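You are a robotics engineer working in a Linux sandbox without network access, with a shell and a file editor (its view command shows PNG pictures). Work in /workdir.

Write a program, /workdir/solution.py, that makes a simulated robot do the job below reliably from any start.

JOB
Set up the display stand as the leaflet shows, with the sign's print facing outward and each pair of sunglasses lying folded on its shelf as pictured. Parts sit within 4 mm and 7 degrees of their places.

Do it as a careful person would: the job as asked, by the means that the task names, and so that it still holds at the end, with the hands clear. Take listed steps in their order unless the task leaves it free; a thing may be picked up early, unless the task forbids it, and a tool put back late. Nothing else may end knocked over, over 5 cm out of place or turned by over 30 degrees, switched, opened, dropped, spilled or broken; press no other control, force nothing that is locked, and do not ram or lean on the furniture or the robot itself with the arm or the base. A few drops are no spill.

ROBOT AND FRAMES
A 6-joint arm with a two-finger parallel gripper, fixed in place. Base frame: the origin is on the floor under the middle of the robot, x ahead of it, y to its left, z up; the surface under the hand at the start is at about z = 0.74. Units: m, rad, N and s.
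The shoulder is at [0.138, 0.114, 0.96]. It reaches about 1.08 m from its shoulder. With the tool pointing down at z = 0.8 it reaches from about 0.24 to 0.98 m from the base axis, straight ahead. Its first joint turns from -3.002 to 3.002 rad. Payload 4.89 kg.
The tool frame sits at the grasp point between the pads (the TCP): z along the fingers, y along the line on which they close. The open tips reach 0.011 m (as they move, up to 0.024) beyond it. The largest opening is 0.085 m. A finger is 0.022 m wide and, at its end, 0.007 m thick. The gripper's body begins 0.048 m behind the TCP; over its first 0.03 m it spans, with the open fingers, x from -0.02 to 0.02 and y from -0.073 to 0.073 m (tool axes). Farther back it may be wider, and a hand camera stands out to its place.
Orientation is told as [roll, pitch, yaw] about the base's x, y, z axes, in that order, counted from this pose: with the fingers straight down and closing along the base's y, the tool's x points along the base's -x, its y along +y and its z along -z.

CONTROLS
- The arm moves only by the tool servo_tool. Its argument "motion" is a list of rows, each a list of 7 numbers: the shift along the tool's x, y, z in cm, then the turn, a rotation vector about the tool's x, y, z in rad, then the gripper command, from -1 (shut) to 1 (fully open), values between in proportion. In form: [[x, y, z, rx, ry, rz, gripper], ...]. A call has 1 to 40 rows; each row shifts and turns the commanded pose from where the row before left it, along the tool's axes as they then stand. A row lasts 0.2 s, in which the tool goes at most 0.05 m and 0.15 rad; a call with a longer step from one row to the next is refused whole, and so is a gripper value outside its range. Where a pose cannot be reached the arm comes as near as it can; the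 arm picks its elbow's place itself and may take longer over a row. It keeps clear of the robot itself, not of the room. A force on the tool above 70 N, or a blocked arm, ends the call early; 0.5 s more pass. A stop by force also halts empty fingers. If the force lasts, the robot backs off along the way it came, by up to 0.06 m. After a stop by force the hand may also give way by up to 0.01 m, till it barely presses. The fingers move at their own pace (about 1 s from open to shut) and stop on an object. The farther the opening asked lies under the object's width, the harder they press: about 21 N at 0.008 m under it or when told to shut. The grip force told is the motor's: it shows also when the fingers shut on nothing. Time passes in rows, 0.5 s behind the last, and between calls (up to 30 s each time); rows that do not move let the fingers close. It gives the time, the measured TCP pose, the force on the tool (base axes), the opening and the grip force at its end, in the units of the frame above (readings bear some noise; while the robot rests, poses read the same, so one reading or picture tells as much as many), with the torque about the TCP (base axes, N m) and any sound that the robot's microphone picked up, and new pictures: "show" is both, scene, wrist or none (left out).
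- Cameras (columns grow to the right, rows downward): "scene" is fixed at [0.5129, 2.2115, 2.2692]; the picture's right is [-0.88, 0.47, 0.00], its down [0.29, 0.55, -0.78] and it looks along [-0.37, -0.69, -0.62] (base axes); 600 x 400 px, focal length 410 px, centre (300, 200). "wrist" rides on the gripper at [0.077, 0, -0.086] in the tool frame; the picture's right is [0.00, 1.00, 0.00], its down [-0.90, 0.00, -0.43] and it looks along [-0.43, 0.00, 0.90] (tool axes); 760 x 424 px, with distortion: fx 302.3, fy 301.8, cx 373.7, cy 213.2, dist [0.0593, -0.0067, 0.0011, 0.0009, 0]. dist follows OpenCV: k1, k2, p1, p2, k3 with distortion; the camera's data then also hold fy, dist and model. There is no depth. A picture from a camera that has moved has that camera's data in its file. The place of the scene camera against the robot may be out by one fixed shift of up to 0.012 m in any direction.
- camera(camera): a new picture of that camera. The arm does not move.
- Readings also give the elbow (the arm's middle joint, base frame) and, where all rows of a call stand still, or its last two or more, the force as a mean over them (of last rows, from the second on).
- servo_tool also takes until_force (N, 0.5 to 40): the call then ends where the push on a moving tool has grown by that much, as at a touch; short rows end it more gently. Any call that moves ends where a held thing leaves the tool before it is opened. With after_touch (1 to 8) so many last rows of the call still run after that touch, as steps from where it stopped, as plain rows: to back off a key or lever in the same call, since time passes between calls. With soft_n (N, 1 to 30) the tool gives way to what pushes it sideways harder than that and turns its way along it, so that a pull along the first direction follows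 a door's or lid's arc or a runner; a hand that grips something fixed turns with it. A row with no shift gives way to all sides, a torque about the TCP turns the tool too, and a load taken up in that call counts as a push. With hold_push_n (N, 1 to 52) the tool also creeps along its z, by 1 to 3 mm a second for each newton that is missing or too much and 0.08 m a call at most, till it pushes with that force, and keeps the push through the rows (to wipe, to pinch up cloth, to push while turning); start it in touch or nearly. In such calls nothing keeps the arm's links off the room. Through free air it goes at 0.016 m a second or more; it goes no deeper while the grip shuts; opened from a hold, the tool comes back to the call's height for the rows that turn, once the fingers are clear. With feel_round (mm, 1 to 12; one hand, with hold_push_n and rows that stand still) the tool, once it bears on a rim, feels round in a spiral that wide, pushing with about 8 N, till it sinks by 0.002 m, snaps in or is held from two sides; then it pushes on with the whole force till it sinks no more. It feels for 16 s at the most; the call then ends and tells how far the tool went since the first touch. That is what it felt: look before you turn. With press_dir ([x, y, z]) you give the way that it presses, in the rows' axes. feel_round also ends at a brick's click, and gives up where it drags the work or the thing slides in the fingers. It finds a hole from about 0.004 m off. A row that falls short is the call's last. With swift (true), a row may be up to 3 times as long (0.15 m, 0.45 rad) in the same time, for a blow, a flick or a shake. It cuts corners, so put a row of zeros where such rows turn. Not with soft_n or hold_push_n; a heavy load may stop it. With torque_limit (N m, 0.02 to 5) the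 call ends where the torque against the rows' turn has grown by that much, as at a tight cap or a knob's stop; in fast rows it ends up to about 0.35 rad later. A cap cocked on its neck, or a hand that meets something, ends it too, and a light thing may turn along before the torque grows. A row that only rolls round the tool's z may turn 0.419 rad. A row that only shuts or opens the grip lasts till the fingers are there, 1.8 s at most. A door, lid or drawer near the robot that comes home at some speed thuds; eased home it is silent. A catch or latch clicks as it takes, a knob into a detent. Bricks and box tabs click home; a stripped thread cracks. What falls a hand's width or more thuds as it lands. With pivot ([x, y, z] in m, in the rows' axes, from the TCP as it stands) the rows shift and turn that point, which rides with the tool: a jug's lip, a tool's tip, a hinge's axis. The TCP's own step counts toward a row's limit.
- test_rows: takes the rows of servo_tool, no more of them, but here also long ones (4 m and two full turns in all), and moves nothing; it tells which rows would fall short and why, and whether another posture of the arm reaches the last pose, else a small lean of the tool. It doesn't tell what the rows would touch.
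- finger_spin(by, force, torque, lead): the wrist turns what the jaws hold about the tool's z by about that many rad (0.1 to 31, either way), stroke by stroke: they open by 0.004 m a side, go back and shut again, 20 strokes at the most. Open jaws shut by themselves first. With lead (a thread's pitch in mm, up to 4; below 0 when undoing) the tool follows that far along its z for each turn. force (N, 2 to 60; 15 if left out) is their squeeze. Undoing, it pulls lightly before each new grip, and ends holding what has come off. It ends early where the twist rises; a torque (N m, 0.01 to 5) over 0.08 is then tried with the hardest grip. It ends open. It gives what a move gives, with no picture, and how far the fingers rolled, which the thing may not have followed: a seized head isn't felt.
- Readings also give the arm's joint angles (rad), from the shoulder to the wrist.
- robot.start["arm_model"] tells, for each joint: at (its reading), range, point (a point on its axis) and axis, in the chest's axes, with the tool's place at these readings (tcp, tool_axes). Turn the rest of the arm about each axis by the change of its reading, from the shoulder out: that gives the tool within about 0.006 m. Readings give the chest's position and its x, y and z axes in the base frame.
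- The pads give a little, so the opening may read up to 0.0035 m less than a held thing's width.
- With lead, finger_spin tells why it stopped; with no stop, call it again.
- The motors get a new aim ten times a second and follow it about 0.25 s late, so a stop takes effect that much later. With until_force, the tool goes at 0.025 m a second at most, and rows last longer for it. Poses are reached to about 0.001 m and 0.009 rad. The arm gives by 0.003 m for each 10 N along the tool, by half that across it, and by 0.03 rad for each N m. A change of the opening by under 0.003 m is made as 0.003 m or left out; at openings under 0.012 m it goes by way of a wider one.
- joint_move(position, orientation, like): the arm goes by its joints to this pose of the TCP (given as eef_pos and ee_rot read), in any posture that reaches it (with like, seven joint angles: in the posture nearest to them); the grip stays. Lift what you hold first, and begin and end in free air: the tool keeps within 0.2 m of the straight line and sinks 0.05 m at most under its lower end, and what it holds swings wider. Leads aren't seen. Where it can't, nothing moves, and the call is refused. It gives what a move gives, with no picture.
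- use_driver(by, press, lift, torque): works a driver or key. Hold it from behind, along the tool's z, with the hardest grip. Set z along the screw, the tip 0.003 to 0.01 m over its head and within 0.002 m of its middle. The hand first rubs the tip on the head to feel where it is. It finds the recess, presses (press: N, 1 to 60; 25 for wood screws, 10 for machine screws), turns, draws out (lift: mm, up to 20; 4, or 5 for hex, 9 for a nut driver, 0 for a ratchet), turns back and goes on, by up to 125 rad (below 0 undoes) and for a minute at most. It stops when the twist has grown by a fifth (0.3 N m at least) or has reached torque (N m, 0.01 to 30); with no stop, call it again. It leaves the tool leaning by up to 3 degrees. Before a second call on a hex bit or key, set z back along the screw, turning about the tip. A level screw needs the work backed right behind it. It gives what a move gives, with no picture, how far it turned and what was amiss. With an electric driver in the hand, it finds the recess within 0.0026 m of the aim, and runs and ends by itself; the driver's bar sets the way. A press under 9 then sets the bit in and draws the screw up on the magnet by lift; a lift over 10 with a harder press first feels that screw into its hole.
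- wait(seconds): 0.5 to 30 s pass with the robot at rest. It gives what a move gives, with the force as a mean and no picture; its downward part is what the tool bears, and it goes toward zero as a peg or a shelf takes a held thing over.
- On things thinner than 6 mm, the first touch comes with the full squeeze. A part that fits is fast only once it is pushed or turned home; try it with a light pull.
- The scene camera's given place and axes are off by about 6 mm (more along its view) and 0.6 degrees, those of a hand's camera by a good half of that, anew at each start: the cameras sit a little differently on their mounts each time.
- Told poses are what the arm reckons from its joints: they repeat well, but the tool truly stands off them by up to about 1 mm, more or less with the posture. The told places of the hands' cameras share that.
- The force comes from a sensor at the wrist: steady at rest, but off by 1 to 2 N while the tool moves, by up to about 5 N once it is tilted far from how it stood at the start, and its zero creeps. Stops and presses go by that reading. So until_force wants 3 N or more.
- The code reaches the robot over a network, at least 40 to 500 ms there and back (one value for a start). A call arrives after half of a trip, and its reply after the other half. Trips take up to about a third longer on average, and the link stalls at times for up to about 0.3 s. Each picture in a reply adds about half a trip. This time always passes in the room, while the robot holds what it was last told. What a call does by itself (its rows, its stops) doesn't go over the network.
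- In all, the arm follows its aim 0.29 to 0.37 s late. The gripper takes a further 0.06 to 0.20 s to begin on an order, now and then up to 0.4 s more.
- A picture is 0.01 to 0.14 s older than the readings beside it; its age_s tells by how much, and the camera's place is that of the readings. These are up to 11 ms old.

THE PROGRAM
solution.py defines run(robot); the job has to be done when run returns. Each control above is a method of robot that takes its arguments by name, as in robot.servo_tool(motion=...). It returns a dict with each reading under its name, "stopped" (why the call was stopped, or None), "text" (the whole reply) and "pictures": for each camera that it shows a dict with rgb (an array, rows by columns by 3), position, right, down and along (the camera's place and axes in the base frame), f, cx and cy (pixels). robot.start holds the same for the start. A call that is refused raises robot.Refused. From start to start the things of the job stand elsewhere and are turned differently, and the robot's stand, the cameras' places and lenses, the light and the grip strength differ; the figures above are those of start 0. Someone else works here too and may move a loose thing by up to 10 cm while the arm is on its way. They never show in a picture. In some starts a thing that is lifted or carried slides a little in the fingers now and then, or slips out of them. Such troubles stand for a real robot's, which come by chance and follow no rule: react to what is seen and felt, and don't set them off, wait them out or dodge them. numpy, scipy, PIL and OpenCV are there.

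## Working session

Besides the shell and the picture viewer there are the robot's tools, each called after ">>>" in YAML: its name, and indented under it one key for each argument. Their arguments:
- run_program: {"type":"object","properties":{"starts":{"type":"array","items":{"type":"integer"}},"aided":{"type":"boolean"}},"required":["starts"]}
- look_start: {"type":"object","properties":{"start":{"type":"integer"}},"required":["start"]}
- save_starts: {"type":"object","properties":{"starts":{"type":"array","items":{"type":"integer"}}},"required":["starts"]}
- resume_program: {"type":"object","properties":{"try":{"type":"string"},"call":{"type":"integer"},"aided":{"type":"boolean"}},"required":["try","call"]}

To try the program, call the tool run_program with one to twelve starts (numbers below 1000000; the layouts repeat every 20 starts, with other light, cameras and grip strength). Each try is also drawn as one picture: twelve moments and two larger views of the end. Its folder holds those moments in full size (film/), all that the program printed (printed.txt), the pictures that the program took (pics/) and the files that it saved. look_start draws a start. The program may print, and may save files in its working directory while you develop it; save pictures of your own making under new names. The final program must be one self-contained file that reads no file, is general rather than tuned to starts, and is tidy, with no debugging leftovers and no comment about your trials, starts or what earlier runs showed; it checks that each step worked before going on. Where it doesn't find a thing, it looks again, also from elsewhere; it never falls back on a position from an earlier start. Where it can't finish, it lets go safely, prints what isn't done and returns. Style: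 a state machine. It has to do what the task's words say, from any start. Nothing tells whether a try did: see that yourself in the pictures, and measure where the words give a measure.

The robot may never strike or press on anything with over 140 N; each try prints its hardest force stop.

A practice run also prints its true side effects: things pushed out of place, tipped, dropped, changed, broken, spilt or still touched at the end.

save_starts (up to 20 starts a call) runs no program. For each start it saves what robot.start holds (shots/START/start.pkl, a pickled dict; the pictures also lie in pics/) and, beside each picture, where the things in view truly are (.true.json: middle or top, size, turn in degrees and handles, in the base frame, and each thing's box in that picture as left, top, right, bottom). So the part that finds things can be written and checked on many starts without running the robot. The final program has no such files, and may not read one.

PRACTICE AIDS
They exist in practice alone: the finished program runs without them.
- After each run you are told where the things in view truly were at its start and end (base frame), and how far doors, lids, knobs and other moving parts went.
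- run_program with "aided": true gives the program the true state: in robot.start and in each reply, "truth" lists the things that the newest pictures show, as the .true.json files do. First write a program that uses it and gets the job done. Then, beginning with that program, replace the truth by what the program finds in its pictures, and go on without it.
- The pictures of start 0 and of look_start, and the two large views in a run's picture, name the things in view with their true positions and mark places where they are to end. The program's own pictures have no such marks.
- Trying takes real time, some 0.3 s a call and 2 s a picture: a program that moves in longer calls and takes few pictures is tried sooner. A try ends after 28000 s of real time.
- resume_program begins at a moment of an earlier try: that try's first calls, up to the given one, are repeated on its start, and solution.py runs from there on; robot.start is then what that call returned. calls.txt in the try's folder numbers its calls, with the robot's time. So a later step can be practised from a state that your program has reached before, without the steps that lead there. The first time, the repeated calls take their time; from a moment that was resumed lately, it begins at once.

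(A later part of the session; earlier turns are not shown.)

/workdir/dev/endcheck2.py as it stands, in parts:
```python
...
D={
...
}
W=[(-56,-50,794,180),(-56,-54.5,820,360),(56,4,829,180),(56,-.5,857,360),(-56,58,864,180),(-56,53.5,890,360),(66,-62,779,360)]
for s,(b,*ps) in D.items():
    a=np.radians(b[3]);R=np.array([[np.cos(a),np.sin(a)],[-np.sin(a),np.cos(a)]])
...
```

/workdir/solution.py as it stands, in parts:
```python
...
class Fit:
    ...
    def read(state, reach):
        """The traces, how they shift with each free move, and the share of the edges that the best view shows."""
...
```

>>> run_program:
  starts: [222,223,224,225,226]

```text
start 222: the program ran to its end; ended at 505 s after 231 calls; force stops 0; side effects: none; picture: runs/069_start222/film.png
truly, at the start (base frame, m): walnut display base middle [0.503, -0.185, 0.754], turned 14.0 degrees; short brass post middle [0.729, 0.127, 0.77], turned -135.0 degrees; white display shelf middle [0.631, 0.042, 0.756], turned -157.0 degrees; yellow sunglasses middle [0.376, -0.458, 0.763], turned -134.0 degrees; medium brass post middle [0.788, 0.068, 0.787], turned -135.0 degrees; white display shelf middle [0.699, -0.021, 0.756], turned -135.0 degrees; teal sunglasses middle [0.318, -0.4, 0.765], turned -134.0 degrees; tall brass post middle [0.846, 0.009, 0.805], turned -135.0 degrees; white display shelf middle [0.758, -0.079, 0.756], turned -135.0 degrees; pink sunglasses middle [0.258, -0.342, 0.763], turned -134.0 degrees; black name sign middle [0.233, -0.487, 0.776], turned 136.0 degrees; display leaflet middle [0.698, -0.418, 0.873], turned -144.0 degrees; teal sunglasses inner arm middle [0.33, -0.402, 0.752], turned to -0.0 degrees (shut 0.0, open 86.0);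 teal sunglasses outer arm middle [0.319, -0.412, 0.748], turned to -0.0 degrees (shut 0.0, open 86.0); yellow sunglasses outer arm middle [0.381, -0.466, 0.748], turned to 0.7 degrees (shut 0.0, open 86.0); sample tray middle [0.297, -0.421, 0.749], turned -134.0 degrees
truly, at the end (base frame, m): walnut display base middle [0.503, -0.184, 0.754], turned 14.0 degrees; white display shelf middle [0.461, -0.246, 0.794], turned -166.0 degrees; yellow sunglasses middle [0.462, -0.25, 0.82], turned 14.0 degrees; white display shelf middle [0.556, -0.166, 0.829], turned -166.0 degrees; teal sunglasses middle [0.557, -0.17, 0.857], turned 14.0 degrees; white display shelf middle [0.435, -0.141, 0.864], turned -166.0 degrees; pink sunglasses middle [0.438, -0.146, 0.89], turned 13.0 degrees; black name sign middle [0.582, -0.228, 0.779], turned 14.0 degrees; pink sunglasses inner arm middle [0.432, -0.136, 0.879], turned to -0.0 degrees (shut 0.0, open 86.0); pink sunglasses outer arm middle [0.438, -0.136, 0.875], turned to 0.7 degrees (shut 0.0, open 86.0); teal sunglasses inner arm middle [0.548, -0.162, 0.844], turned to -0.0 degrees (shut 0.0, open 86.0); teal sunglasses outer arm middle [0.563, -0.159, 0.84], turned to -0.0 degrees (shut 0.0, open 86.0); yellow sunglasses inner arm middle [0.457, -0.241, 0.809], turned to -0.0 degrees (shut 0.0, open 86.0); yellow sunglasses outer arm middle [0.463, -0.24, 0.805], turned to 0.7 degrees (shut 0.0, open 86.0); post tray middle [0.721, 0.001, 0.751], turned -135.0 degrees; display leaflet middle [0.698, -0.418, 0.873], turned -144.0 degrees
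truly, parts that move: teal sunglasses inner arm turns from 0 (shut) to 86 (open) degrees: -0 at the start, -0 to 0.3 on the way, -0 at the end; teal sunglasses outer arm turns from 0 (shut) to 86 (open) degrees: -0 at the start, -0 to 0.3 on the way, -0 at the end; yellow sunglasses outer arm turns from 0 (shut) to 86 (open) degrees: 0.7 at the start, 0.6 to 1.1 on the way, 0.7 at the end; pink sunglasses inner arm turns from 0 (shut) to 86 (open) degrees: -0 at the start, -0 to 0.1 on the way, -0 at the end; pink sunglasses outer arm turns from 0 (shut) to 86 (open) degrees: 0.7 at the start, 0.1 to 1.1 on the way, 0.7 at the end; yellow sunglasses inner arm turns from 0 (shut) to 86 (open) degrees: -0 at the start, -0 to -0 on the way, -0 at the end

start 223: the program ran to its end; ended at 492 s after 230 calls; force stops 0; side effects: none; picture: runs/069_start223/film.png
truly, at the start (base frame, m): walnut display base middle [0.447, 0.128, 0.754], turned -119.0 degrees; short brass post middle [0.389, 0.532, 0.77], turned -96.0 degrees; white display shelf middle [0.376, 0.407, 0.756], turned -96.0 degrees; yellow sunglasses middle [0.534, -0.155, 0.763], turned -98.0 degrees; medium brass post middle [0.472, 0.522, 0.787], turned -96.0 degrees; white display shelf middle [0.458, 0.398, 0.756], turned -96.0 degrees; teal sunglasses middle [0.453, -0.143, 0.765], turned -98.0 degrees; tall brass post middle [0.554, 0.513, 0.805], turned -96.0 degrees; white display shelf middle [0.541, 0.389, 0.756], turned -96.0 degrees; pink sunglasses middle [0.37, -0.131, 0.763], turned -98.0 degrees; black name sign middle [0.435, -0.264, 0.776], turned 172.0 degrees; post tray middle [0.461, 0.428, 0.751], turned -96.0 degrees
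truly, at the end (base frame, m): walnut display base middle [0.446, 0.128, 0.754], turned -120.0 degrees; white display shelf middle [0.431, 0.202, 0.794], turned -120.0 degrees; yellow sunglasses middle [0.426, 0.204, 0.82], turned -120.0 degrees; white display shelf middle [0.421, 0.077, 0.829], turned -120.0 degrees; teal sunglasses middle [0.418, 0.08, 0.857], turned -120.0 degrees; tall brass post middle [0.524, 0.148, 0.808], turned -120.0 degrees; white display shelf middle [0.524, 0.148, 0.864], turned -120.0 degrees; pink sunglasses middle [0.52, 0.15, 0.89], turned -120.0 degrees; black name sign middle [0.359, 0.102, 0.779], turned -120.0 degrees; pink sunglasses inner arm middle [0.53, 0.148, 0.879], turned to -0.0 degrees (shut 0.0, open 86.0); pink sunglasses outer arm middle [0.527, 0.143, 0.875], turned to 0.7 degrees (shut 0.0, open 86.0); teal sunglasses inner arm middle [0.43, 0.082, 0.844], turned to -0.0 degrees (shut 0.0, open 86.0); teal sunglasses outer arm middle [0.422, 0.069, 0.84], turned to -0.0 degrees (shut 0.0, open 86.0); yellow sunglasses inner arm middle [0.436, 0.202, 0.809], turned to -0.0 degrees (shut 0.0, open 86.0); display leaflet middle [0.749, 0.071, 0.873], turned -97.0 degrees; post tray middle [0.461, 0.428, 0.751], turned -96.0 degrees
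truly, parts that move: yellow sunglasses inner arm turns from 0 (shut) to 86 (open) degrees: -0 at the start, -0 to 0.1 on the way, -0 at the end; teal sunglasses inner arm turns from 0 (shut) to 86 (open) degrees: -0 at the start, -0 to 0.3 on the way, -0 at the end; teal sunglasses outer arm turns from 0 (shut) to 86 (open) degrees: -0 at the start, -0 to 0.3 on the way, -0 at the end; pink sunglasses inner arm turns from 0 (shut) to 86 (open) degrees: -0 at the start, -0 to 0.1 on the way, -0 at the end; pink sunglasses outer arm turns from 0 (shut) to 86 (open) degrees: 0.7 at the start, 0.7 to 0.7 on the way, 0.7 at the end; yellow sunglasses outer arm turns from 0 (shut) to 86 (open) degrees: 0.7 at the start, 0.6 to 1.1 on the way, 0.7 at the end

start 224: the program ran to its end; ended at 547 s after 246 calls; force stops 0; side effects: none; picture: runs/069_start224/film.png
truly, at the start (base frame, m): walnut display base middle [0.496, -0.254, 0.754], turned 121.0 degrees; short brass post middle [0.694, 0.091, 0.77], turned -135.0 degrees; white display shelf middle [0.574, -0.024, 0.756], turned 53.0 degrees; yellow sunglasses middle [0.339, -0.478, 0.763], turned -144.0 degrees; medium brass post middle [0.752, 0.033, 0.787], turned -135.0 degrees; white display shelf middle [0.664, -0.056, 0.756], turned -135.0 degrees; teal sunglasses middle [0.292, -0.412, 0.765], turned -144.0 degrees; tall brass post middle [0.811, -0.026, 0.805], turned -135.0 degrees; white display shelf middle [0.723, -0.115, 0.756], turned -135.0 degrees; pink sunglasses middle [0.242, -0.344, 0.763], turned -144.0 degrees; black name sign middle [0.193, -0.483, 0.776], turned 126.0 degrees; display leaflet middle [0.719, -0.447, 0.873], turned -136.0 degrees; post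 tray middle [0.685, -0.035, 0.751], turned -135.0 degrees; sample tray middle [0.267, -0.429, 0.749], turned -144.0 degrees
truly, at the end (base frame, m): walnut display base middle [0.495, -0.253, 0.754], turned 121.0 degrees; white display shelf middle [0.474, -0.331, 0.864], turned -59.0 degrees; yellow sunglasses middle [0.571, -0.273, 0.82], turned 121.0 degrees; white display shelf middle [0.567, -0.275, 0.794], turned 121.0 degrees; teal sunglasses middle [0.467, -0.206, 0.857], turned 121.0 degrees; tall brass post middle [0.474, -0.331, 0.808], turned -149.0 degrees; white display shelf middle [0.463, -0.207, 0.829], turned 121.0 degrees; pink sunglasses middle [0.479, -0.329, 0.89], turned 122.0 degrees; black name sign middle [0.515, -0.165, 0.779], turned 121.0 degrees; teal sunglasses inner arm middle [0.462, -0.217, 0.844], turned to -0.0 degrees (shut 0.0, open 86.0); teal sunglasses outer arm middle [0.455, -0.204, 0.84], turned to -0.0 degrees (shut 0.0, open 86.0); pink sunglasses inner arm middle [0.472, -0.337, 0.879], turned to -0.0 degrees (shut 0.0, open 86.0); pink sunglasses outer arm middle [0.469, -0.331, 0.875], turned to 0.7 degrees (shut 0.0, open 86.0); yellow sunglasses inner arm middle [0.564, -0.281, 0.809], turned to -0.0 degrees (shut 0.0, open 86.0); display leaflet middle [0.719, -0.447, 0.873], turned -136.0 degrees; post tray middle [0.685, -0.035, 0.751], turned -135.0 degrees
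truly, parts that move: pink sunglasses inner arm turns from 0 (shut) to 86 (open) degrees: -0 at the start, -0 to 0.1 on the way, -0 at the end; pink sunglasses outer arm turns from 0 (shut) to 86 (open) degrees: 0.7 at the start, 0.7 to 0.7 on the way, 0.7 at the end; teal sunglasses outer arm turns from 0 (shut) to 86 (open) degrees: -0 at the start, -0 to 0.3 on the way, -0 at the end; yellow sunglasses outer arm turns from 0 (shut) to 86 (open) degrees: 0.7 at the start, 0.5 to 1.2 on the way, 0.7 at the end; yellow sunglasses inner arm turns from 0 (shut) to 86 (open) degrees: -0 at the start, -0 to 0.2 on the way, -0 at the end; teal sunglasses inner arm turns from 0 (shut) to 86 (open) degrees: -0 at the start, -0 to 0.3 on the way, -0 at the end; brown sample box right side turns from 90 (shut) to 0 (open) degrees: 0 at the start, 0 to 0 on the way, 0 at the end

start 225: the program ran to its end; ended at 484 s after 230 calls; force stops 0; side effects: none; picture: runs/069_start225/film.png
truly, at the start (base frame, m): walnut display base middle [0.491, -0.245, 0.754], turned -67.0 degrees; white display shelf middle [0.605, 0.003, 0.756], turned -135.0 degrees; yellow sunglasses middle [0.34, -0.492, 0.763], turned -145.0 degrees; medium brass post middle [0.752, 0.033, 0.787], turned -135.0 degrees; white display shelf middle [0.689, -0.044, 0.756], turned -129.0 degrees; teal sunglasses middle [0.294, -0.423, 0.765], turned -146.0 degrees; tall brass post middle [0.811, -0.026, 0.805], turned -135.0 degrees; white display shelf middle [0.723, -0.115, 0.756], turned -135.0 degrees; pink sunglasses middle [0.246, -0.354, 0.763], turned -145.0 degrees; black name sign middle [0.193, -0.492, 0.776], turned 124.0 degrees; pink sunglasses inner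 arm middle [0.255, -0.361, 0.752], turned to -0.0 degrees (shut 0.0, open 86.0); teal sunglasses inner arm middle [0.306, -0.428, 0.752], turned to -0.0 degrees (shut 0.0, open 86.0); teal sunglasses outer arm middle [0.293, -0.436, 0.748], turned to -0.0 degrees (shut 0.0, open 86.0); sample tray middle [0.269, -0.44, 0.749], turned -146.0 degrees; yellow sunglasses inner arm middle [0.348, -0.498, 0.752], turned to -0.0 degrees (shut 0.0, open 86.0); yellow sunglasses outer arm middle [0.343, -0.501, 0.748], turned to 0.7 degrees (shut 0.0, open 86.0)
truly, at the end (base frame, m): walnut display base middle [0.49, -0.244, 0.754], turned -68.0 degrees; white display shelf middle [0.423, -0.212, 0.794], turned 113.0 degrees; yellow sunglasses middle [0.418, -0.215, 0.82], turned -68.0 degrees; white display shelf middle [0.515, -0.295, 0.829], turned 113.0 degrees; teal sunglasses middle [0.511, -0.297, 0.857], turned -67.0 degrees; white display shelf middle [0.523, -0.171, 0.864], turned 112.0 degrees; pink sunglasses middle [0.519, -0.174, 0.89], turned -68.0 degrees; black name sign middle [0.458, -0.329, 0.779], turned -67.0 degrees; pink sunglasses inner arm middle [0.527, -0.168, 0.879], turned to -0.0 degrees (shut 0.0, open 86.0); pink sunglasses outer arm middle [0.529, -0.174, 0.875], turned to 0.7 degrees (shut 0.0, open 86.0); teal sunglasses inner arm middle [0.517, -0.286, 0.844], turned to -0.0 degrees (shut 0.0, open 86.0); teal sunglasses outer arm middle [0.522, -0.3, 0.84], turned to -0.0 degrees (shut 0.0, open 86.0); yellow sunglasses inner arm middle [0.426, -0.208, 0.809], turned to -0.0 degrees (shut 0.0, open 86.0); yellow sunglasses outer arm middle [0.428, -0.214, 0.805], turned to 0.7 degrees (shut 0.0, open 86.0); display leaflet middle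 [0.721, -0.434, 0.873], turned -133.0 degrees; post tray middle [0.685, -0.035, 0.751], turned -135.0 degrees
truly, parts that move: pink sunglasses inner arm turns from 0 (shut) to 86 (open) degrees: -0 at the start, -0 to 0.1 on the way, -0 at the end; teal sunglasses inner arm turns from 0 (shut) to 86 (open) degrees: -0 at the start, -0 to 0.2 on the way, -0 at the end; teal sunglasses outer arm turns from 0 (shut) to 86 (open) degrees: -0 at the start, -0 to 0.2 on the way, -0 at the end; yellow sunglasses inner arm turns from 0 (shut) to 86 (open) degrees: -0 at the start, -0 to 0.1 on the way, -0 at the end; yellow sunglasses outer arm turns from 0 (shut) to 86 (open) degrees: 0.7 at the start, 0.1 to 1.1 on the way, 0.7 at the end; pink sunglasses outer arm turns from 0 (shut) to 86 (open) degrees: 0.7 at the start, 0.1 to 1 on the way, 0.7 at the end

start 226: the program ran to its end; ended at 543 s after 247 calls; force stops 0; side effects: none; picture: runs/069_start226/film.png
truly, at the start (base frame, m): walnut display base middle [0.417, -0.448, 0.754], turned -47.0 degrees; short brass post middle [0.662, -0.077, 0.77], turned -135.0 degrees; white display shelf middle [0.573, -0.165, 0.756], turned -135.0 degrees; yellow sunglasses middle [0.315, -0.662, 0.763], turned -126.0 degrees; medium brass post middle [0.72, -0.136, 0.787], turned -135.0 degrees; white display shelf middle [0.631, -0.224, 0.756], turned -135.0 degrees; teal sunglasses middle [0.249, -0.613, 0.765], turned -126.0 degrees; tall brass post middle [0.778, -0.196, 0.805], turned -135.0 degrees; white display shelf middle [0.689, -0.283, 0.756], turned -135.0 degrees; pink sunglasses middle [0.181, -0.564, 0.763], turned -126.0 degrees; black name sign middle [0.176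, -0.711, 0.776], turned 144.0 degrees; display leaflet middle [0.669, -0.595, 0.873], turned -139.0 degrees; post tray middle [0.652, -0.203, 0.751], turned -135.0 degrees
truly, at the end (base frame, m): walnut display base middle [0.417, -0.448, 0.754], turned -47.0 degrees; white display shelf middle [0.342, -0.441, 0.794], turned 133.0 degrees; yellow sunglasses middle [0.34, -0.444, 0.82], turned -47.0 degrees; white display shelf middle [0.458, -0.486, 0.829], turned 133.0 degrees; teal sunglasses middle [0.454, -0.489, 0.857], turned -47.0 degrees; tall brass post middle [0.421, -0.368, 0.808], turned -138.0 degrees; white display shelf middle [0.422, -0.368, 0.864], turned 132.0 degrees; pink sunglasses middle [0.419, -0.372, 0.89], turned -48.0 degrees; black name sign middle [0.416, -0.539, 0.779], turned -47.0 degrees; pink sunglasses inner arm middle [0.424, -0.362, 0.879], turned to -0.0 degrees (shut 0.0, open 86.0); pink sunglasses outer arm middle [0.428, -0.368, 0.875], turned to 0.7 degrees (shut 0.0, open 86.0); teal sunglasses inner arm middle [0.456, -0.477, 0.844], turned to -0.0 degrees (shut 0.0, open 86.0); teal sunglasses outer arm middle [0.466, -0.489, 0.84], turned to -0.0 degrees (shut 0.0, open 86.0); yellow sunglasses inner arm middle [0.345, -0.435, 0.809], turned to -0.0 degrees (shut 0.0, open 86.0); yellow sunglasses outer arm middle [0.349, -0.44, 0.805], turned to 0.7 degrees (shut 0.0, open 86.0); display leaflet middle [0.669, -0.595, 0.873], turned -139.0 degrees
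truly, parts that move: pink sunglasses inner arm turns from 0 (shut) to 86 (open) degrees: -0 at the start, -0 to 0.1 on the way, -0 at the end; pink sunglasses outer arm turns from 0 (shut) to 86 (open) degrees: 0.7 at the start, 0.1 to 1 on the way, 0.7 at the end; teal sunglasses outer arm turns from 0 (shut) to 86 (open) degrees: -0 at the start, -0 to 0.4 on the way, -0 at the end; teal sunglasses inner arm turns from 0 (shut) to 86 (open) degrees: -0 at the start, -0 to 0.4 on the way, -0 at the end; yellow sunglasses inner arm turns from 0 (shut) to 86 (open) degrees: -0 at the start, -0 to 0.1 on the way, -0 at the end; yellow sunglasses outer arm turns from 0 (shut) to 86 (open) degrees: 0.7 at the start, 0.3 to 1.1 on the way, 0.7 at the end
```

>>> run_program:
  starts: [227,228,229,230,231]

```text
start 227: the program ran to its end; ended at 493 s after 230 calls; force stops 0; side effects: none; picture: runs/070_start227/film.png
truly, at the start (base frame, m): walnut display base middle [0.466, -0.358, 0.754], turned -55.0 degrees; short brass post middle [0.702, -0.042, 0.77], turned -135.0 degrees; white display shelf middle [0.614, -0.13, 0.756], turned -135.0 degrees; yellow sunglasses middle [0.337, -0.658, 0.763], turned -141.0 degrees; medium brass post middle [0.761, -0.1, 0.787], turned -135.0 degrees; white display shelf middle [0.672, -0.189, 0.756], turned -135.0 degrees; teal sunglasses middle [0.286, -0.594, 0.765], turned -141.0 degrees; tall brass post middle [0.819, -0.159, 0.805], turned -135.0 degrees; white display shelf middle [0.731, -0.247, 0.756], turned -135.0 degrees; pink sunglasses middle [0.234, -0.528, 0.763], turned -141.0 degrees; black name sign middle [0.191, -0.67, 0.776], turned 129.0 degrees; post tray middle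 [0.693, -0.168, 0.751], turned -135.0 degrees
truly, at the end (base frame, m): walnut display base middle [0.466, -0.358, 0.754], turned -55.0 degrees; white display shelf middle [0.393, -0.341, 0.794], turned 125.0 degrees; yellow sunglasses middle [0.389, -0.344, 0.82], turned -55.0 degrees; white display shelf middle [0.501, -0.401, 0.829], turned 125.0 degrees; teal sunglasses middle [0.497, -0.403, 0.857], turned -55.0 degrees; tall brass post middle [0.481, -0.279, 0.808], turned -145.0 degrees; white display shelf middle [0.481, -0.279, 0.864], turned 125.0 degrees; pink sunglasses middle [0.478, -0.282, 0.89], turned -55.0 degrees; black name sign middle [0.453, -0.448, 0.779], turned -55.0 degrees; pink sunglasses inner arm middle [0.485, -0.273, 0.879], turned to -0.0 degrees (shut 0.0, open 86.0); pink sunglasses outer arm middle [0.488, -0.279, 0.875], turned to 0.6 degrees (shut 0.0, open 86.0); teal sunglasses inner arm middle [0.501, -0.391, 0.844], turned to -0.0 degrees (shut 0.0, open 86.0); teal sunglasses outer arm middle [0.51, -0.404, 0.84], turned to -0.0 degrees (shut 0.0, open 86.0); yellow sunglasses inner arm middle [0.396, -0.335, 0.809], turned to -0.0 degrees (shut 0.0, open 86.0); yellow sunglasses outer arm middle [0.399, -0.341, 0.805], turned to 0.7 degrees (shut 0.0, open 86.0); post tray middle [0.693, -0.168, 0.751], turned -135.0 degrees
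truly, parts that move: pink sunglasses inner arm turns from 0 (shut) to 86 (open) degrees: -0 at the start, -0 to 0.1 on the way, -0 at the end; teal sunglasses outer arm turns from 0 (shut) to 86 (open) degrees: -0 at the start, -0 to -0 on the way, -0 at the end; teal sunglasses inner arm turns from 0 (shut) to 86 (open) degrees: -0 at the start, -0 to -0 on the way, -0 at the end; yellow sunglasses outer arm turns from 0 (shut) to 86 (open) degrees: 0.7 at the start, 0.4 to 1.1 on the way, 0.7 at the end; yellow sunglasses inner arm turns from 0 (shut) to 86 (open) degrees: -0 at the start, -0 to 0.1 on the way, -0 at the end; pink sunglasses outer arm turns from 0 (shut) to 86 (open) degrees: 0.7 at the start, 0.3 to 1 on the way, 0.6 at the end; brown sample box right lid wing turns from 90 (shut) to 0 (open) degrees: 0 at the start, 0 to 0 on the way, 0 at the end; brown sample box lid turns from 90 (shut) to 0 (open) degrees: 0 at the start, 0 to 0 on the way, 0 at the end

start 228: the program ran to its end; ended at 532 s after 229 calls; force stops 0; side effects: none; picture: runs/070_start228/film.png
truly, at the start (base frame, m): walnut display base middle [0.425, -0.319, 0.754], turned 52.0 degrees; white display shelf middle [0.58, -0.095, 0.756], turned -140.0 degrees; yellow sunglasses middle [0.298, -0.594, 0.763], turned -134.0 degrees; medium brass post middle [0.729, -0.077, 0.787], turned -140.0 degrees; white display shelf middle [0.595, -0.175, 0.756], turned -134.0 degrees; teal sunglasses middle [0.24, -0.537, 0.765], turned -134.0 degrees; tall brass post middle [0.783, -0.14, 0.805], turned -140.0 degrees; white display shelf middle [0.688, -0.221, 0.756], turned -140.0 degrees; pink sunglasses middle [0.18, -0.478, 0.763], turned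 -134.0 degrees; black name sign middle [0.154, -0.624, 0.776], turned 136.0 degrees; pink sunglasses inner arm middle [0.189, -0.483, 0.752], turned to -0.0 degrees (shut 0.0, open 86.0); teal sunglasses inner arm middle [0.252, -0.538, 0.752], turned to -0.0 degrees (shut 0.0, open 86.0); teal sunglasses outer arm middle [0.241, -0.549, 0.748], turned to -0.0 degrees (shut 0.0, open 86.0); sample tray middle [0.219, -0.558, 0.749], turned -134.0 degrees; yellow sunglasses inner arm middle [0.308, -0.599, 0.752], turned to -0.0 degrees (shut 0.0, open 86.0); yellow sunglasses outer arm middle [0.303, -0.603, 0.748], turned to 0.7 degrees (shut 0.0, open 86.0)
truly, at the end (base frame, m): walnut display base middle [0.425, -0.318, 0.754], turned 52.0 degrees; white display shelf middle [0.344, -0.327, 0.864], turned 53.0 degrees; yellow sunglasses middle [0.433, -0.395, 0.82], turned 53.0 degrees; white display shelf middle [0.456, -0.272, 0.829], turned 52.0 degrees; teal sunglasses middle [0.46, -0.273, 0.857], turned 53.0 degrees; white display shelf middle [0.43, -0.393, 0.794], turned 52.0 degrees; pink sunglasses middle [0.349, -0.329, 0.89], turned 52.0 degrees; black name sign middle [0.514, -0.304, 0.779], turned 52.0 degrees; teal sunglasses inner arm middle [0.447, -0.273, 0.844], turned to -0.0 degrees (shut 0.0, open 86.0); pink sunglasses inner arm middle [0.338, -0.325, 0.879], turned to -0.0 degrees (shut 0.0, open 86.0); teal sunglasses outer arm middle [0.457, -0.261, 0.84], turned to -0.0 degrees (shut 0.0, open 86.0); yellow sunglasses inner arm middle [0.423, -0.392, 0.809], turned to -0.0 degrees (shut 0.0, open 86.0); yellow sunglasses outer arm middle [0.427, -0.387, 0.805], turned to 0.7 degrees (shut 0.0, open 86.0); post tray middle [0.657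, -0.138, 0.751], turned -140.0 degrees; display leaflet middle [0.636, -0.593, 0.873], turned -133.0 degrees
truly, parts that move: pink sunglasses inner arm turns from 0 (shut) to 86 (open) degrees: -0 at the start, -0 to 0.1 on the way, -0 at the end; teal sunglasses inner arm turns from 0 (shut) to 86 (open) degrees: -0 at the start, -0 to 0.3 on the way, -0 at the end; teal sunglasses outer arm turns from 0 (shut) to 86 (open) degrees: -0 at the start, -0 to 0.3 on the way, -0 at the end; yellow sunglasses inner arm turns from 0 (shut) to 86 (open) degrees: -0 at the start, -0 to 0.1 on the way, -0 at the end; yellow sunglasses outer arm turns from 0 (shut) to 86 (open) degrees: 0.7 at the start, 0.6 to 1.2 on the way, 0.7 at the end; pink sunglasses outer arm turns from 0 (shut) to 86 (open) degrees: 0.7 at the start, 0.7 to 0.7 on the way, 0.7 at the end

start 229: the program ran to its end; ended at 507 s after 230 calls; force stops 0; side effects: none; picture: runs/070_start229/film.png
truly, at the start (base frame, m): walnut display base middle [0.49, -0.245, 0.754], turned -79.0 degrees; short brass post middle [0.689, 0.088, 0.77], turned -136.0 degrees; white display shelf middle [0.599, 0.001, 0.756], turned -136.0 degrees; yellow sunglasses middle [0.346, -0.479, 0.763], turned -137.0 degrees; medium brass post middle [0.747, 0.029, 0.787], turned -136.0 degrees; white display shelf middle [0.657, -0.059, 0.756], turned -136.0 degrees; teal sunglasses middle [0.291, -0.418, 0.765], turned -138.0 degrees; tall brass post middle [0.805, -0.031, 0.805], turned -136.0 degrees; white display shelf middle [0.715, -0.118, 0.756], turned -136.0 degrees; pink sunglasses middle [0.234, -0.357, 0.763], turned -137.0 degrees; black name sign middle [0.2, -0.501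, 0.776], turned 132.0 degrees; post tray middle [0.679, -0.038, 0.751], turned -136.0 degrees
truly, at the end (base frame, m): walnut display base middle [0.49, -0.244, 0.754], turned -80.0 degrees; white display shelf middle [0.43, -0.198, 0.794], turned 100.0 degrees; yellow sunglasses middle [0.425, -0.198, 0.82], turned -80.0 degrees; white display shelf middle [0.504, -0.298, 0.829], turned 101.0 degrees; teal sunglasses middle [0.498, -0.298, 0.857], turned -78.0 degrees; white display shelf middle [0.537, -0.178, 0.864], turned 100.0 degrees; pink sunglasses middle [0.532, -0.179, 0.89], turned -80.0 degrees; black name sign middle [0.44, -0.32, 0.779], turned -79.0 degrees; pink sunglasses inner arm middle [0.542, -0.174, 0.879], turned to -0.0 degrees (shut 0.0, open 86.0); pink sunglasses outer arm middle [0.542, -0.18, 0.875], turned to 0.7 degrees (shut 0.0, open 86.0); teal sunglasses inner arm middle [0.506, -0.289, 0.844], turned to -0.0 degrees (shut 0.0, open 86.0); teal sunglasses outer arm middle [0.509, -0.304, 0.84], turned to -0.0 degrees (shut 0.0, open 86.0); yellow sunglasses inner arm middle [0.435, -0.193, 0.809], turned to -0.0 degrees (shut 0.0, open 86.0); yellow sunglasses outer arm middle [0.435, -0.199, 0.805], turned to 0.7 degrees (shut 0.0, open 86.0); post tray middle [0.679, -0.038, 0.751], turned -136.0 degrees; display leaflet middle [0.706, -0.451, 0.873], turned -126.0 degrees
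truly, parts that move: yellow sunglasses outer arm turns from 0 (shut) to 86 (open) degrees: 0.7 at the start, 0.5 to 1.1 on the way, 0.7 at the end; teal sunglasses outer arm turns from 0 (shut) to 86 (open) degrees: -0 at the start, -0 to 0.2 on the way, -0 at the end; teal sunglasses inner arm turns from 0 (shut) to 86 (open) degrees: -0 at the start, -0 to 0.2 on the way, -0 at the end; yellow sunglasses inner arm turns from 0 (shut) to 86 (open) degrees: -0 at the start, -0 to 0.1 on the way, -0 at the end; pink sunglasses inner arm turns from 0 (shut) to 86 (open) degrees: -0 at the start, -0 to 0.1 on the way, -0 at the end; pink sunglasses outer arm turns from 0 (shut) to 86 (open) degrees: 0.7 at the start, 0.2 to 1.1 on the way, 0.7 at the end

start 230: the program ran to its end; ended at 513 s after 229 calls; force stops 0; side effects: none; picture: runs/070_start230/film.png
truly, at the start (base frame, m): walnut display base middle [0.427, -0.332, 0.754], turned -59.0 degrees; white display shelf middle [0.57, -0.103, 0.756], turned -135.0 degrees; yellow sunglasses middle [0.32, -0.584, 0.763], turned -136.0 degrees; medium brass post middle [0.717, -0.074, 0.787], turned -135.0 degrees; white display shelf middle [0.629, -0.162, 0.756], turned -135.0 degrees; teal sunglasses middle [0.263, -0.525, 0.765], turned -136.0 degrees; tall brass post middle [0.776, -0.132, 0.805], turned -135.0 degrees; white display shelf middle [0.687, -0.221, 0.756], turned -135.0 degrees; pink sunglasses middle [0.204, -0.465, 0.763], turned -136.0 degrees; black name sign middle [0.175, -0.61, 0.776], turned 134.0 degrees; pink sunglasses inner arm middle [0.214, -0.47, 0.752], turned to -0.0 degrees (shut 0.0, open 86.0); sample tray middle [0.241, -0.546, 0.749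], turned -136.0 degrees; teal sunglasses outer arm middle [0.264, -0.537, 0.748], turned to -0.0 degrees (shut 0.0, open 86.0); teal sunglasses inner arm middle [0.275, -0.527, 0.752], turned to -0.0 degrees (shut 0.0, open 86.0); yellow sunglasses inner arm middle [0.329, -0.589, 0.752], turned to -0.0 degrees (shut 0.0, open 86.0); yellow sunglasses outer arm middle [0.324, -0.593, 0.748], turned to 0.7 degrees (shut 0.0, open 86.0)
truly, at the end (base frame, m): walnut display base middle [0.428, -0.331, 0.754], turned -59.0 degrees; white display shelf middle [0.356, -0.309, 0.794], turned 121.0 degrees; yellow sunglasses middle [0.353, -0.313, 0.82], turned -59.0 degrees; white display shelf middle [0.46, -0.378, 0.829], turned 121.0 degrees; teal sunglasses middle [0.456, -0.38, 0.857], turned -59.0 degrees; white display shelf middle [0.449, -0.253, 0.864], turned 121.0 degrees; pink sunglasses middle [0.446, -0.258, 0.89], turned -60.0 degrees; black name sign middle [0.408, -0.42, 0.779], turned -59.0 degrees; pink sunglasses inner arm middle [0.453, -0.25, 0.879], turned to -0.0 degrees (shut 0.0, open 86.0); pink sunglasses outer arm middle [0.456, -0.255, 0.875], turned to 0.7 degrees (shut 0.0, open 86.0); teal sunglasses inner arm middle [0.461, -0.369, 0.844], turned to -0.0 degrees (shut 0.0, open 86.0); teal sunglasses outer arm middle [0.469, -0.382, 0.84], turned to -0.0 degrees (shut 0.0, open 86.0); yellow sunglasses inner arm middle [0.36, -0.305, 0.809], turned to -0.0 degrees (shut 0.0, open 86.0); yellow sunglasses outer arm middle [0.363, -0.311, 0.805], turned to 0.7 degrees (shut 0.0, open 86.0); post tray middle [0.65, -0.141, 0.751], turned -135.0 degrees; display leaflet middle [0.702, -0.513, 0.873], turned -121.0 degrees
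truly, parts that move: pink sunglasses inner arm turns from 0 (shut) to 86 (open) degrees: -0 at the start, -0 to 0.1 on the way, -0 at the end; teal sunglasses outer arm turns from 0 (shut) to 86 (open) degrees: -0 at the start, -0 to 0.3 on the way, -0 at the end; teal sunglasses inner arm turns from 0 (shut) to 86 (open) degrees: -0 at the start, -0 to -0 on the way, -0 at the end; yellow sunglasses inner arm turns from 0 (shut) to 86 (open) degrees: -0 at the start, -0 to 0.1 on the way, -0 at the end; yellow sunglasses outer arm turns from 0 (shut) to 86 (open) degrees: 0.7 at the start, -0 to 1.1 on the way, 0.7 at the end; pink sunglasses outer arm turns from 0 (shut) to 86 (open) degrees: 0.7 at the start, -0 to 1.1 on the way, 0.7 at the end

start 231: the program ran to its end; ended at 558 s after 230 calls; force stops 0; side effects: none; picture: runs/070_start231/film.png
truly, at the start (base frame, m): walnut display base middle [0.524, -0.307, 0.754], turned 28.0 degrees; white display shelf middle [0.677, -0.064, 0.756], turned -137.0 degrees; yellow sunglasses middle [0.405, -0.577, 0.763], turned -138.0 degrees; medium brass post middle [0.825, -0.04, 0.787], turned -137.0 degrees; white display shelf middle [0.733, -0.125, 0.756], turned -137.0 degrees; teal sunglasses middle [0.351, -0.514, 0.765], turned -139.0 degrees; tall brass post middle [0.881, -0.1, 0.805], turned -137.0 degrees; white display shelf middle [0.79, -0.186, 0.756], turned -137.0 degrees; pink sunglasses middle [0.296, -0.451, 0.763], turned -138.0 degrees; black name sign middle [0.259, -0.595, 0.776], turned 131.0 degrees; pink sunglasses outer arm middle [0.3, -0.461, 0.748], turned to 0.7 degrees (shut 0.0, open 86.0); teal sunglasses inner arm middle [0.363, -0.517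, 0.752], turned to -0.0 degrees (shut 0.0, open 86.0); teal sunglasses outer arm middle [0.351, -0.527, 0.748], turned to -0.0 degrees (shut 0.0, open 86.0); sample tray middle [0.328, -0.534, 0.749], turned -139.0 degrees; yellow sunglasses inner arm middle [0.414, -0.582, 0.752], turned to -0.0 degrees (shut 0.0, open 86.0); yellow sunglasses outer arm middle [0.409, -0.586, 0.748], turned to 0.7 degrees (shut 0.0, open 86.0)
truly, at the end (base frame, m): walnut display base middle [0.524, -0.307, 0.754], turned 28.0 degrees; white display shelf middle [0.498, -0.378, 0.794], turned -152.0 degrees; yellow sunglasses middle [0.5, -0.381, 0.82], turned 28.0 degrees; white display shelf middle [0.571, -0.277, 0.829], turned -152.0 degrees; teal sunglasses middle [0.572, -0.281, 0.857], turned 28.0 degrees; white display shelf middle [0.446, -0.282, 0.864], turned -152.0 degrees; pink sunglasses middle [0.449, -0.286, 0.89], turned 29.0 degrees; black name sign middle [0.611, -0.33, 0.779], turned 28.0 degrees; pink sunglasses inner arm middle [0.442, -0.279, 0.879], turned to -0.0 degrees (shut 0.0, open 86.0); teal sunglasses inner arm middle [0.56, -0.276, 0.844], turned to -0.0 degrees (shut 0.0, open 86.0); teal sunglasses outer arm middle [0.574, -0.269, 0.84], turned to -0.0 degrees (shut 0.0, open 86.0); yellow sunglasses inner arm middle [0.492, -0.374, 0.809], turned to -0.0 degrees (shut 0.0, open 86.0); yellow sunglasses outer arm middle [0.498, -0.371, 0.805], turned to 0.7 degrees (shut 0.0, open 86.0); display leaflet middle [0.754, -0.498, 0.873], turned -130.0 degrees; post tray middle [0.755, -0.104, 0.751], turned -137.0 degrees
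truly, parts that move: pink sunglasses outer arm turns from 0 (shut) to 86 (open) degrees: 0.7 at the start, 0.7 to 0.7 on the way, 0.7 at the end; teal sunglasses inner arm turns from 0 (shut) to 86 (open) degrees: -0 at the start, -0 to 0.3 on the way, -0 at the end; teal sunglasses outer arm turns from 0 (shut) to 86 (open) degrees: -0 at the start, -0 to 0.3 on the way, -0 at the end; yellow sunglasses inner arm turns from 0 (shut) to 86 (open) degrees: -0 at the start, -0 to 0.1 on the way, -0 at the end; yellow sunglasses outer arm turns from 0 (shut) to 86 (open) degrees: 0.7 at the start, 0.7 to 1.2 on the way, 0.7 at the end; pink sunglasses inner arm turns from 0 (shut) to 86 (open) degrees: -0 at the start, -0 to 0.1 on the way, -0 at the end; brown sample box right side turns from 90 (shut) to 0 (open) degrees: 0 at the start, 0 to 0 on the way, 0 at the end
```

```bash
cd /workdir && python3 - <<'E'
s=open('dev/endcheck.py').read()
new='''D={
222:[(.503,-.184,.754,14),(.461,-.246,.794,-166),(.462,-.25,.82,14),(.556,-.166,.829,-166),(.557,-.17,.857,14),(.435,-.141,.864,-166),(.438,-.146,.89,13),(.582,-.228,.779,14)],
223:[(.446,.128,.754,-120),(.431,.202,.794,-120),(.426,.204,.82,-120),(.421,.077,.829,-120),(.418,.08,.857,-120),(.524,.148,.864,-120),(.52,.15,.89,-120),(.359,.102,.779,-120)],
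224:[(.495,-.253,.754,121),(.567,-.275,.794,121),(.571,-.273,.82,121),(.463,-.207,.829,121),(.467,-.206,.857,121),(.474,-.331,.864,-59),(.479,-.329,.89,122),(.515,-.165,.779,121)],
225:[(.49,-.244,.754,-68),(.423,-.212,.794,113),(.418,-.215,.82,-68),(.515,-.295,.829,113),(.511,-.297,.857,-67),(.523,-.171,.864,112),(.519,-.174,.89,-68),(.458,-.329,.779,-67)],
226:[(.417,-.448,.754,-47),(.342,-.441,.794,133),(.34,-.444,.82,-47),(.458,-.486,.829,133),(.454,-.489,.857,-47),(.422,-.368,.864,132),(.419,-.372,.89,-48),(.416,-.539,.779,-47)],
227:[(.466,-.358,.754,-55),(.393,-.341,.794,125),(.389,-.344,.82,-55),(.501,-.401,.829,125),(.497,-.403,.857,-55),(.481,-.279,.864,125),(.478,-.282,.89,-55),(.453,-.448,.779,-55)],
228:[(.425,-.318,.754,52),(.43,-.393,.794,52),(.433,-.395,.82,53),(.456,-.272,.829,52),(.46,-.273,.857,53),(.344,-.327,.864,53),(.349,-.329,.89,52),(.514,-.304,.779,52)],
229:[(.49,-.244,.754,-80),(.43,-.198,.794,100),(.425,-.198,.82,-80),(.504,-.298,.829,101),(.498,-.298,.857,-78),(.537,-.178,.864,100),(.532,-.179,.89,-80),(.44,-.32,.779,-79)],
230:[(.428,-.331,.754,-59),(.356,-.309,.794,121),(.353,-.313,.82,-59),(.46,-.378,.829,121),(.456,-.38,.857,-59),(.449,-.253,.864,121),(.446,-.258,.89,-60),(.408,-.42,.779,-59)],
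231:[(.524,-.307,.754,28),(.498,-.378,.794,-152),(.5,-.381,.82,28),(.571,-.277,.829,-152),(.572,-.281,.857,28),(.446,-.282,.864,-152),(.449,-.286,.89,29),(.611,-.33,.779,28)],
}
'''
a=s.index('D={');b=s.index('W=[')
open('dev/endcheck2.py','w').write(s[:a]+new+s[b:])
E
python3 dev/endcheck2.py; md5sum solution.py runs/069_start222/solution.py runs/070_start231/solution.py; wc -c runs/069_*/printed.txt runs/070_*/printed.txt
for r in 069_start224 069_start226 069_start225; do echo $r; ls runs/$r/pics | grep wrist.png | cut -c1-3 | tr '\n' ' '; echo; done
```

```text
222 0.2/0 0.5/0 0.7/0 1.0/0 0.5/0 2.3/1 0.2/0  worst 2.3 mm 1 deg
223 0.6/0 0.8/0 0.7/0 0.5/0 0.6/0 0.4/0 0.3/0  worst 0.8 mm 0 deg
224 0.4/0 0.4/0 0.3/0 1.3/0 0.2/0 1.1/1 1.0/0  worst 1.3 mm 1 deg
225 1.2/1 2.6/0 0.7/1 1.0/1 0.7/0 2.0/0 1.0/1  worst 2.6 mm 1 deg
226 0.3/0 1.1/0 0.3/0 0.9/0 0.9/1 1.8/1 0.8/0  worst 1.8 mm 1 deg
227 0.2/0 0.7/0 0.7/0 1.4/0 0.4/0 0.6/0 0.4/0  worst 1.4 mm 0 deg
228 0.1/0 0.8/1 0.7/0 1.2/1 1.0/1 0.7/0 0.5/0  worst 1.2 mm 1 deg
229 1.1/0 1.6/0 0.6/1 1.7/2 0.9/0 1.1/0 0.5/1  worst 1.7 mm 2 deg
230 0.4/0 2.0/0 1.1/0 0.8/0 0.2/0 2.7/1 1.0/0  worst 2.7 mm 1 deg
231 0.6/0 0.4/0 0.6/0 1.7/0 1.3/0 0.4/1 0.8/0  worst 1.7 mm 1 deg
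217fcef90aea2fc98a74ef6559f86f5d  solution.py
217fcef90aea2fc98a74ef6559f86f5d  runs/069_start222/solution.py
217fcef90aea2fc98a74ef6559f86f5d  runs/070_start231/solution.py
0 runs/069_start222/printed.txt
0 runs/069_start223/printed.txt
0 runs/069_start224/printed.txt
0 runs/069_start225/printed.txt
0 runs/069_start226/printed.txt
0 runs/070_start227/printed.txt
0 runs/070_start228/printed.txt
0 runs/070_start229/printed.txt
0 runs/070_start230/printed.txt
0 runs/070_start231/printed.txt
0 total
069_start224
000 003 006 009 011 014 016 019 021 024 027 029 032 035 040 042 045 050 053 055 063 067 070 072 077 079 082 090 093 096 098 103 105 108 115 118 121 123 127 130 132 139 142 145 149 152 154 156 160 162 164 168 171 176 180 182 184 188 191 196 200 202 204 208 211 217 220 223 225 229 233 238 241 243 246 250 252 258 261 263 265 269 272 277 280 282 284 287 
069_start226
000 003 006 008 011 013 016 018 021 024 027 029 032 035 040 042 045 047 052 055 057 065 069 071 074 078 081 083 090 094 097 099 104 106 108 116 119 122 124 128 131 133 140 143 146 148 152 155 160 164 166 168 172 175 180 184 186 190 192 195 197 200 203 205 209 211 217 220 222 224 229 231 236 240 242 244 248 252 257 260 262 265 269 271 276 280 282 284 286 
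069_start225
000 004 006 009 011 014 016 019 021 024 026 029 032 034 040 042 045 050 053 055 063 067 069 072 076 079 081 089 092 095 097 102 104 107 114 117 120 122 126 129 131 138 141 144 146 150 153 158 162 164 166 170 173 178 182 184 186 190 193 198 201 204 206 210 212 218 221 223 226 230 232 238 242 244 246 251 253 258 262 264 266 268 
```

```bash
cd /workdir && python3 - <<'E'
import cv2,numpy as np,glob,os
for r,o in (('069_start224','a'),('069_start226','b')):
    fs=sorted(glob.glob(f'runs/{r}/pics/*_wrist.png'))[14:]
    ims=[]
    for f in fs:
        im=cv2.resize(cv2.imread(f),(220,123),interpolation=cv2.INTER_AREA)
        cv2.putText(im,os.path.basename(f)[:3],(3,15),0,.5,(0,0,255),2);ims.append(im)
    while len(ims)%8: ims.append(np.zeros_like(ims[0]))
    cv2.imwrite(f'dev/{o}.png',np.vstack([np.hstack(ims[i:i+8]) for i in range(0,len(ims),8)]))
E
```

```text
(no output)
```

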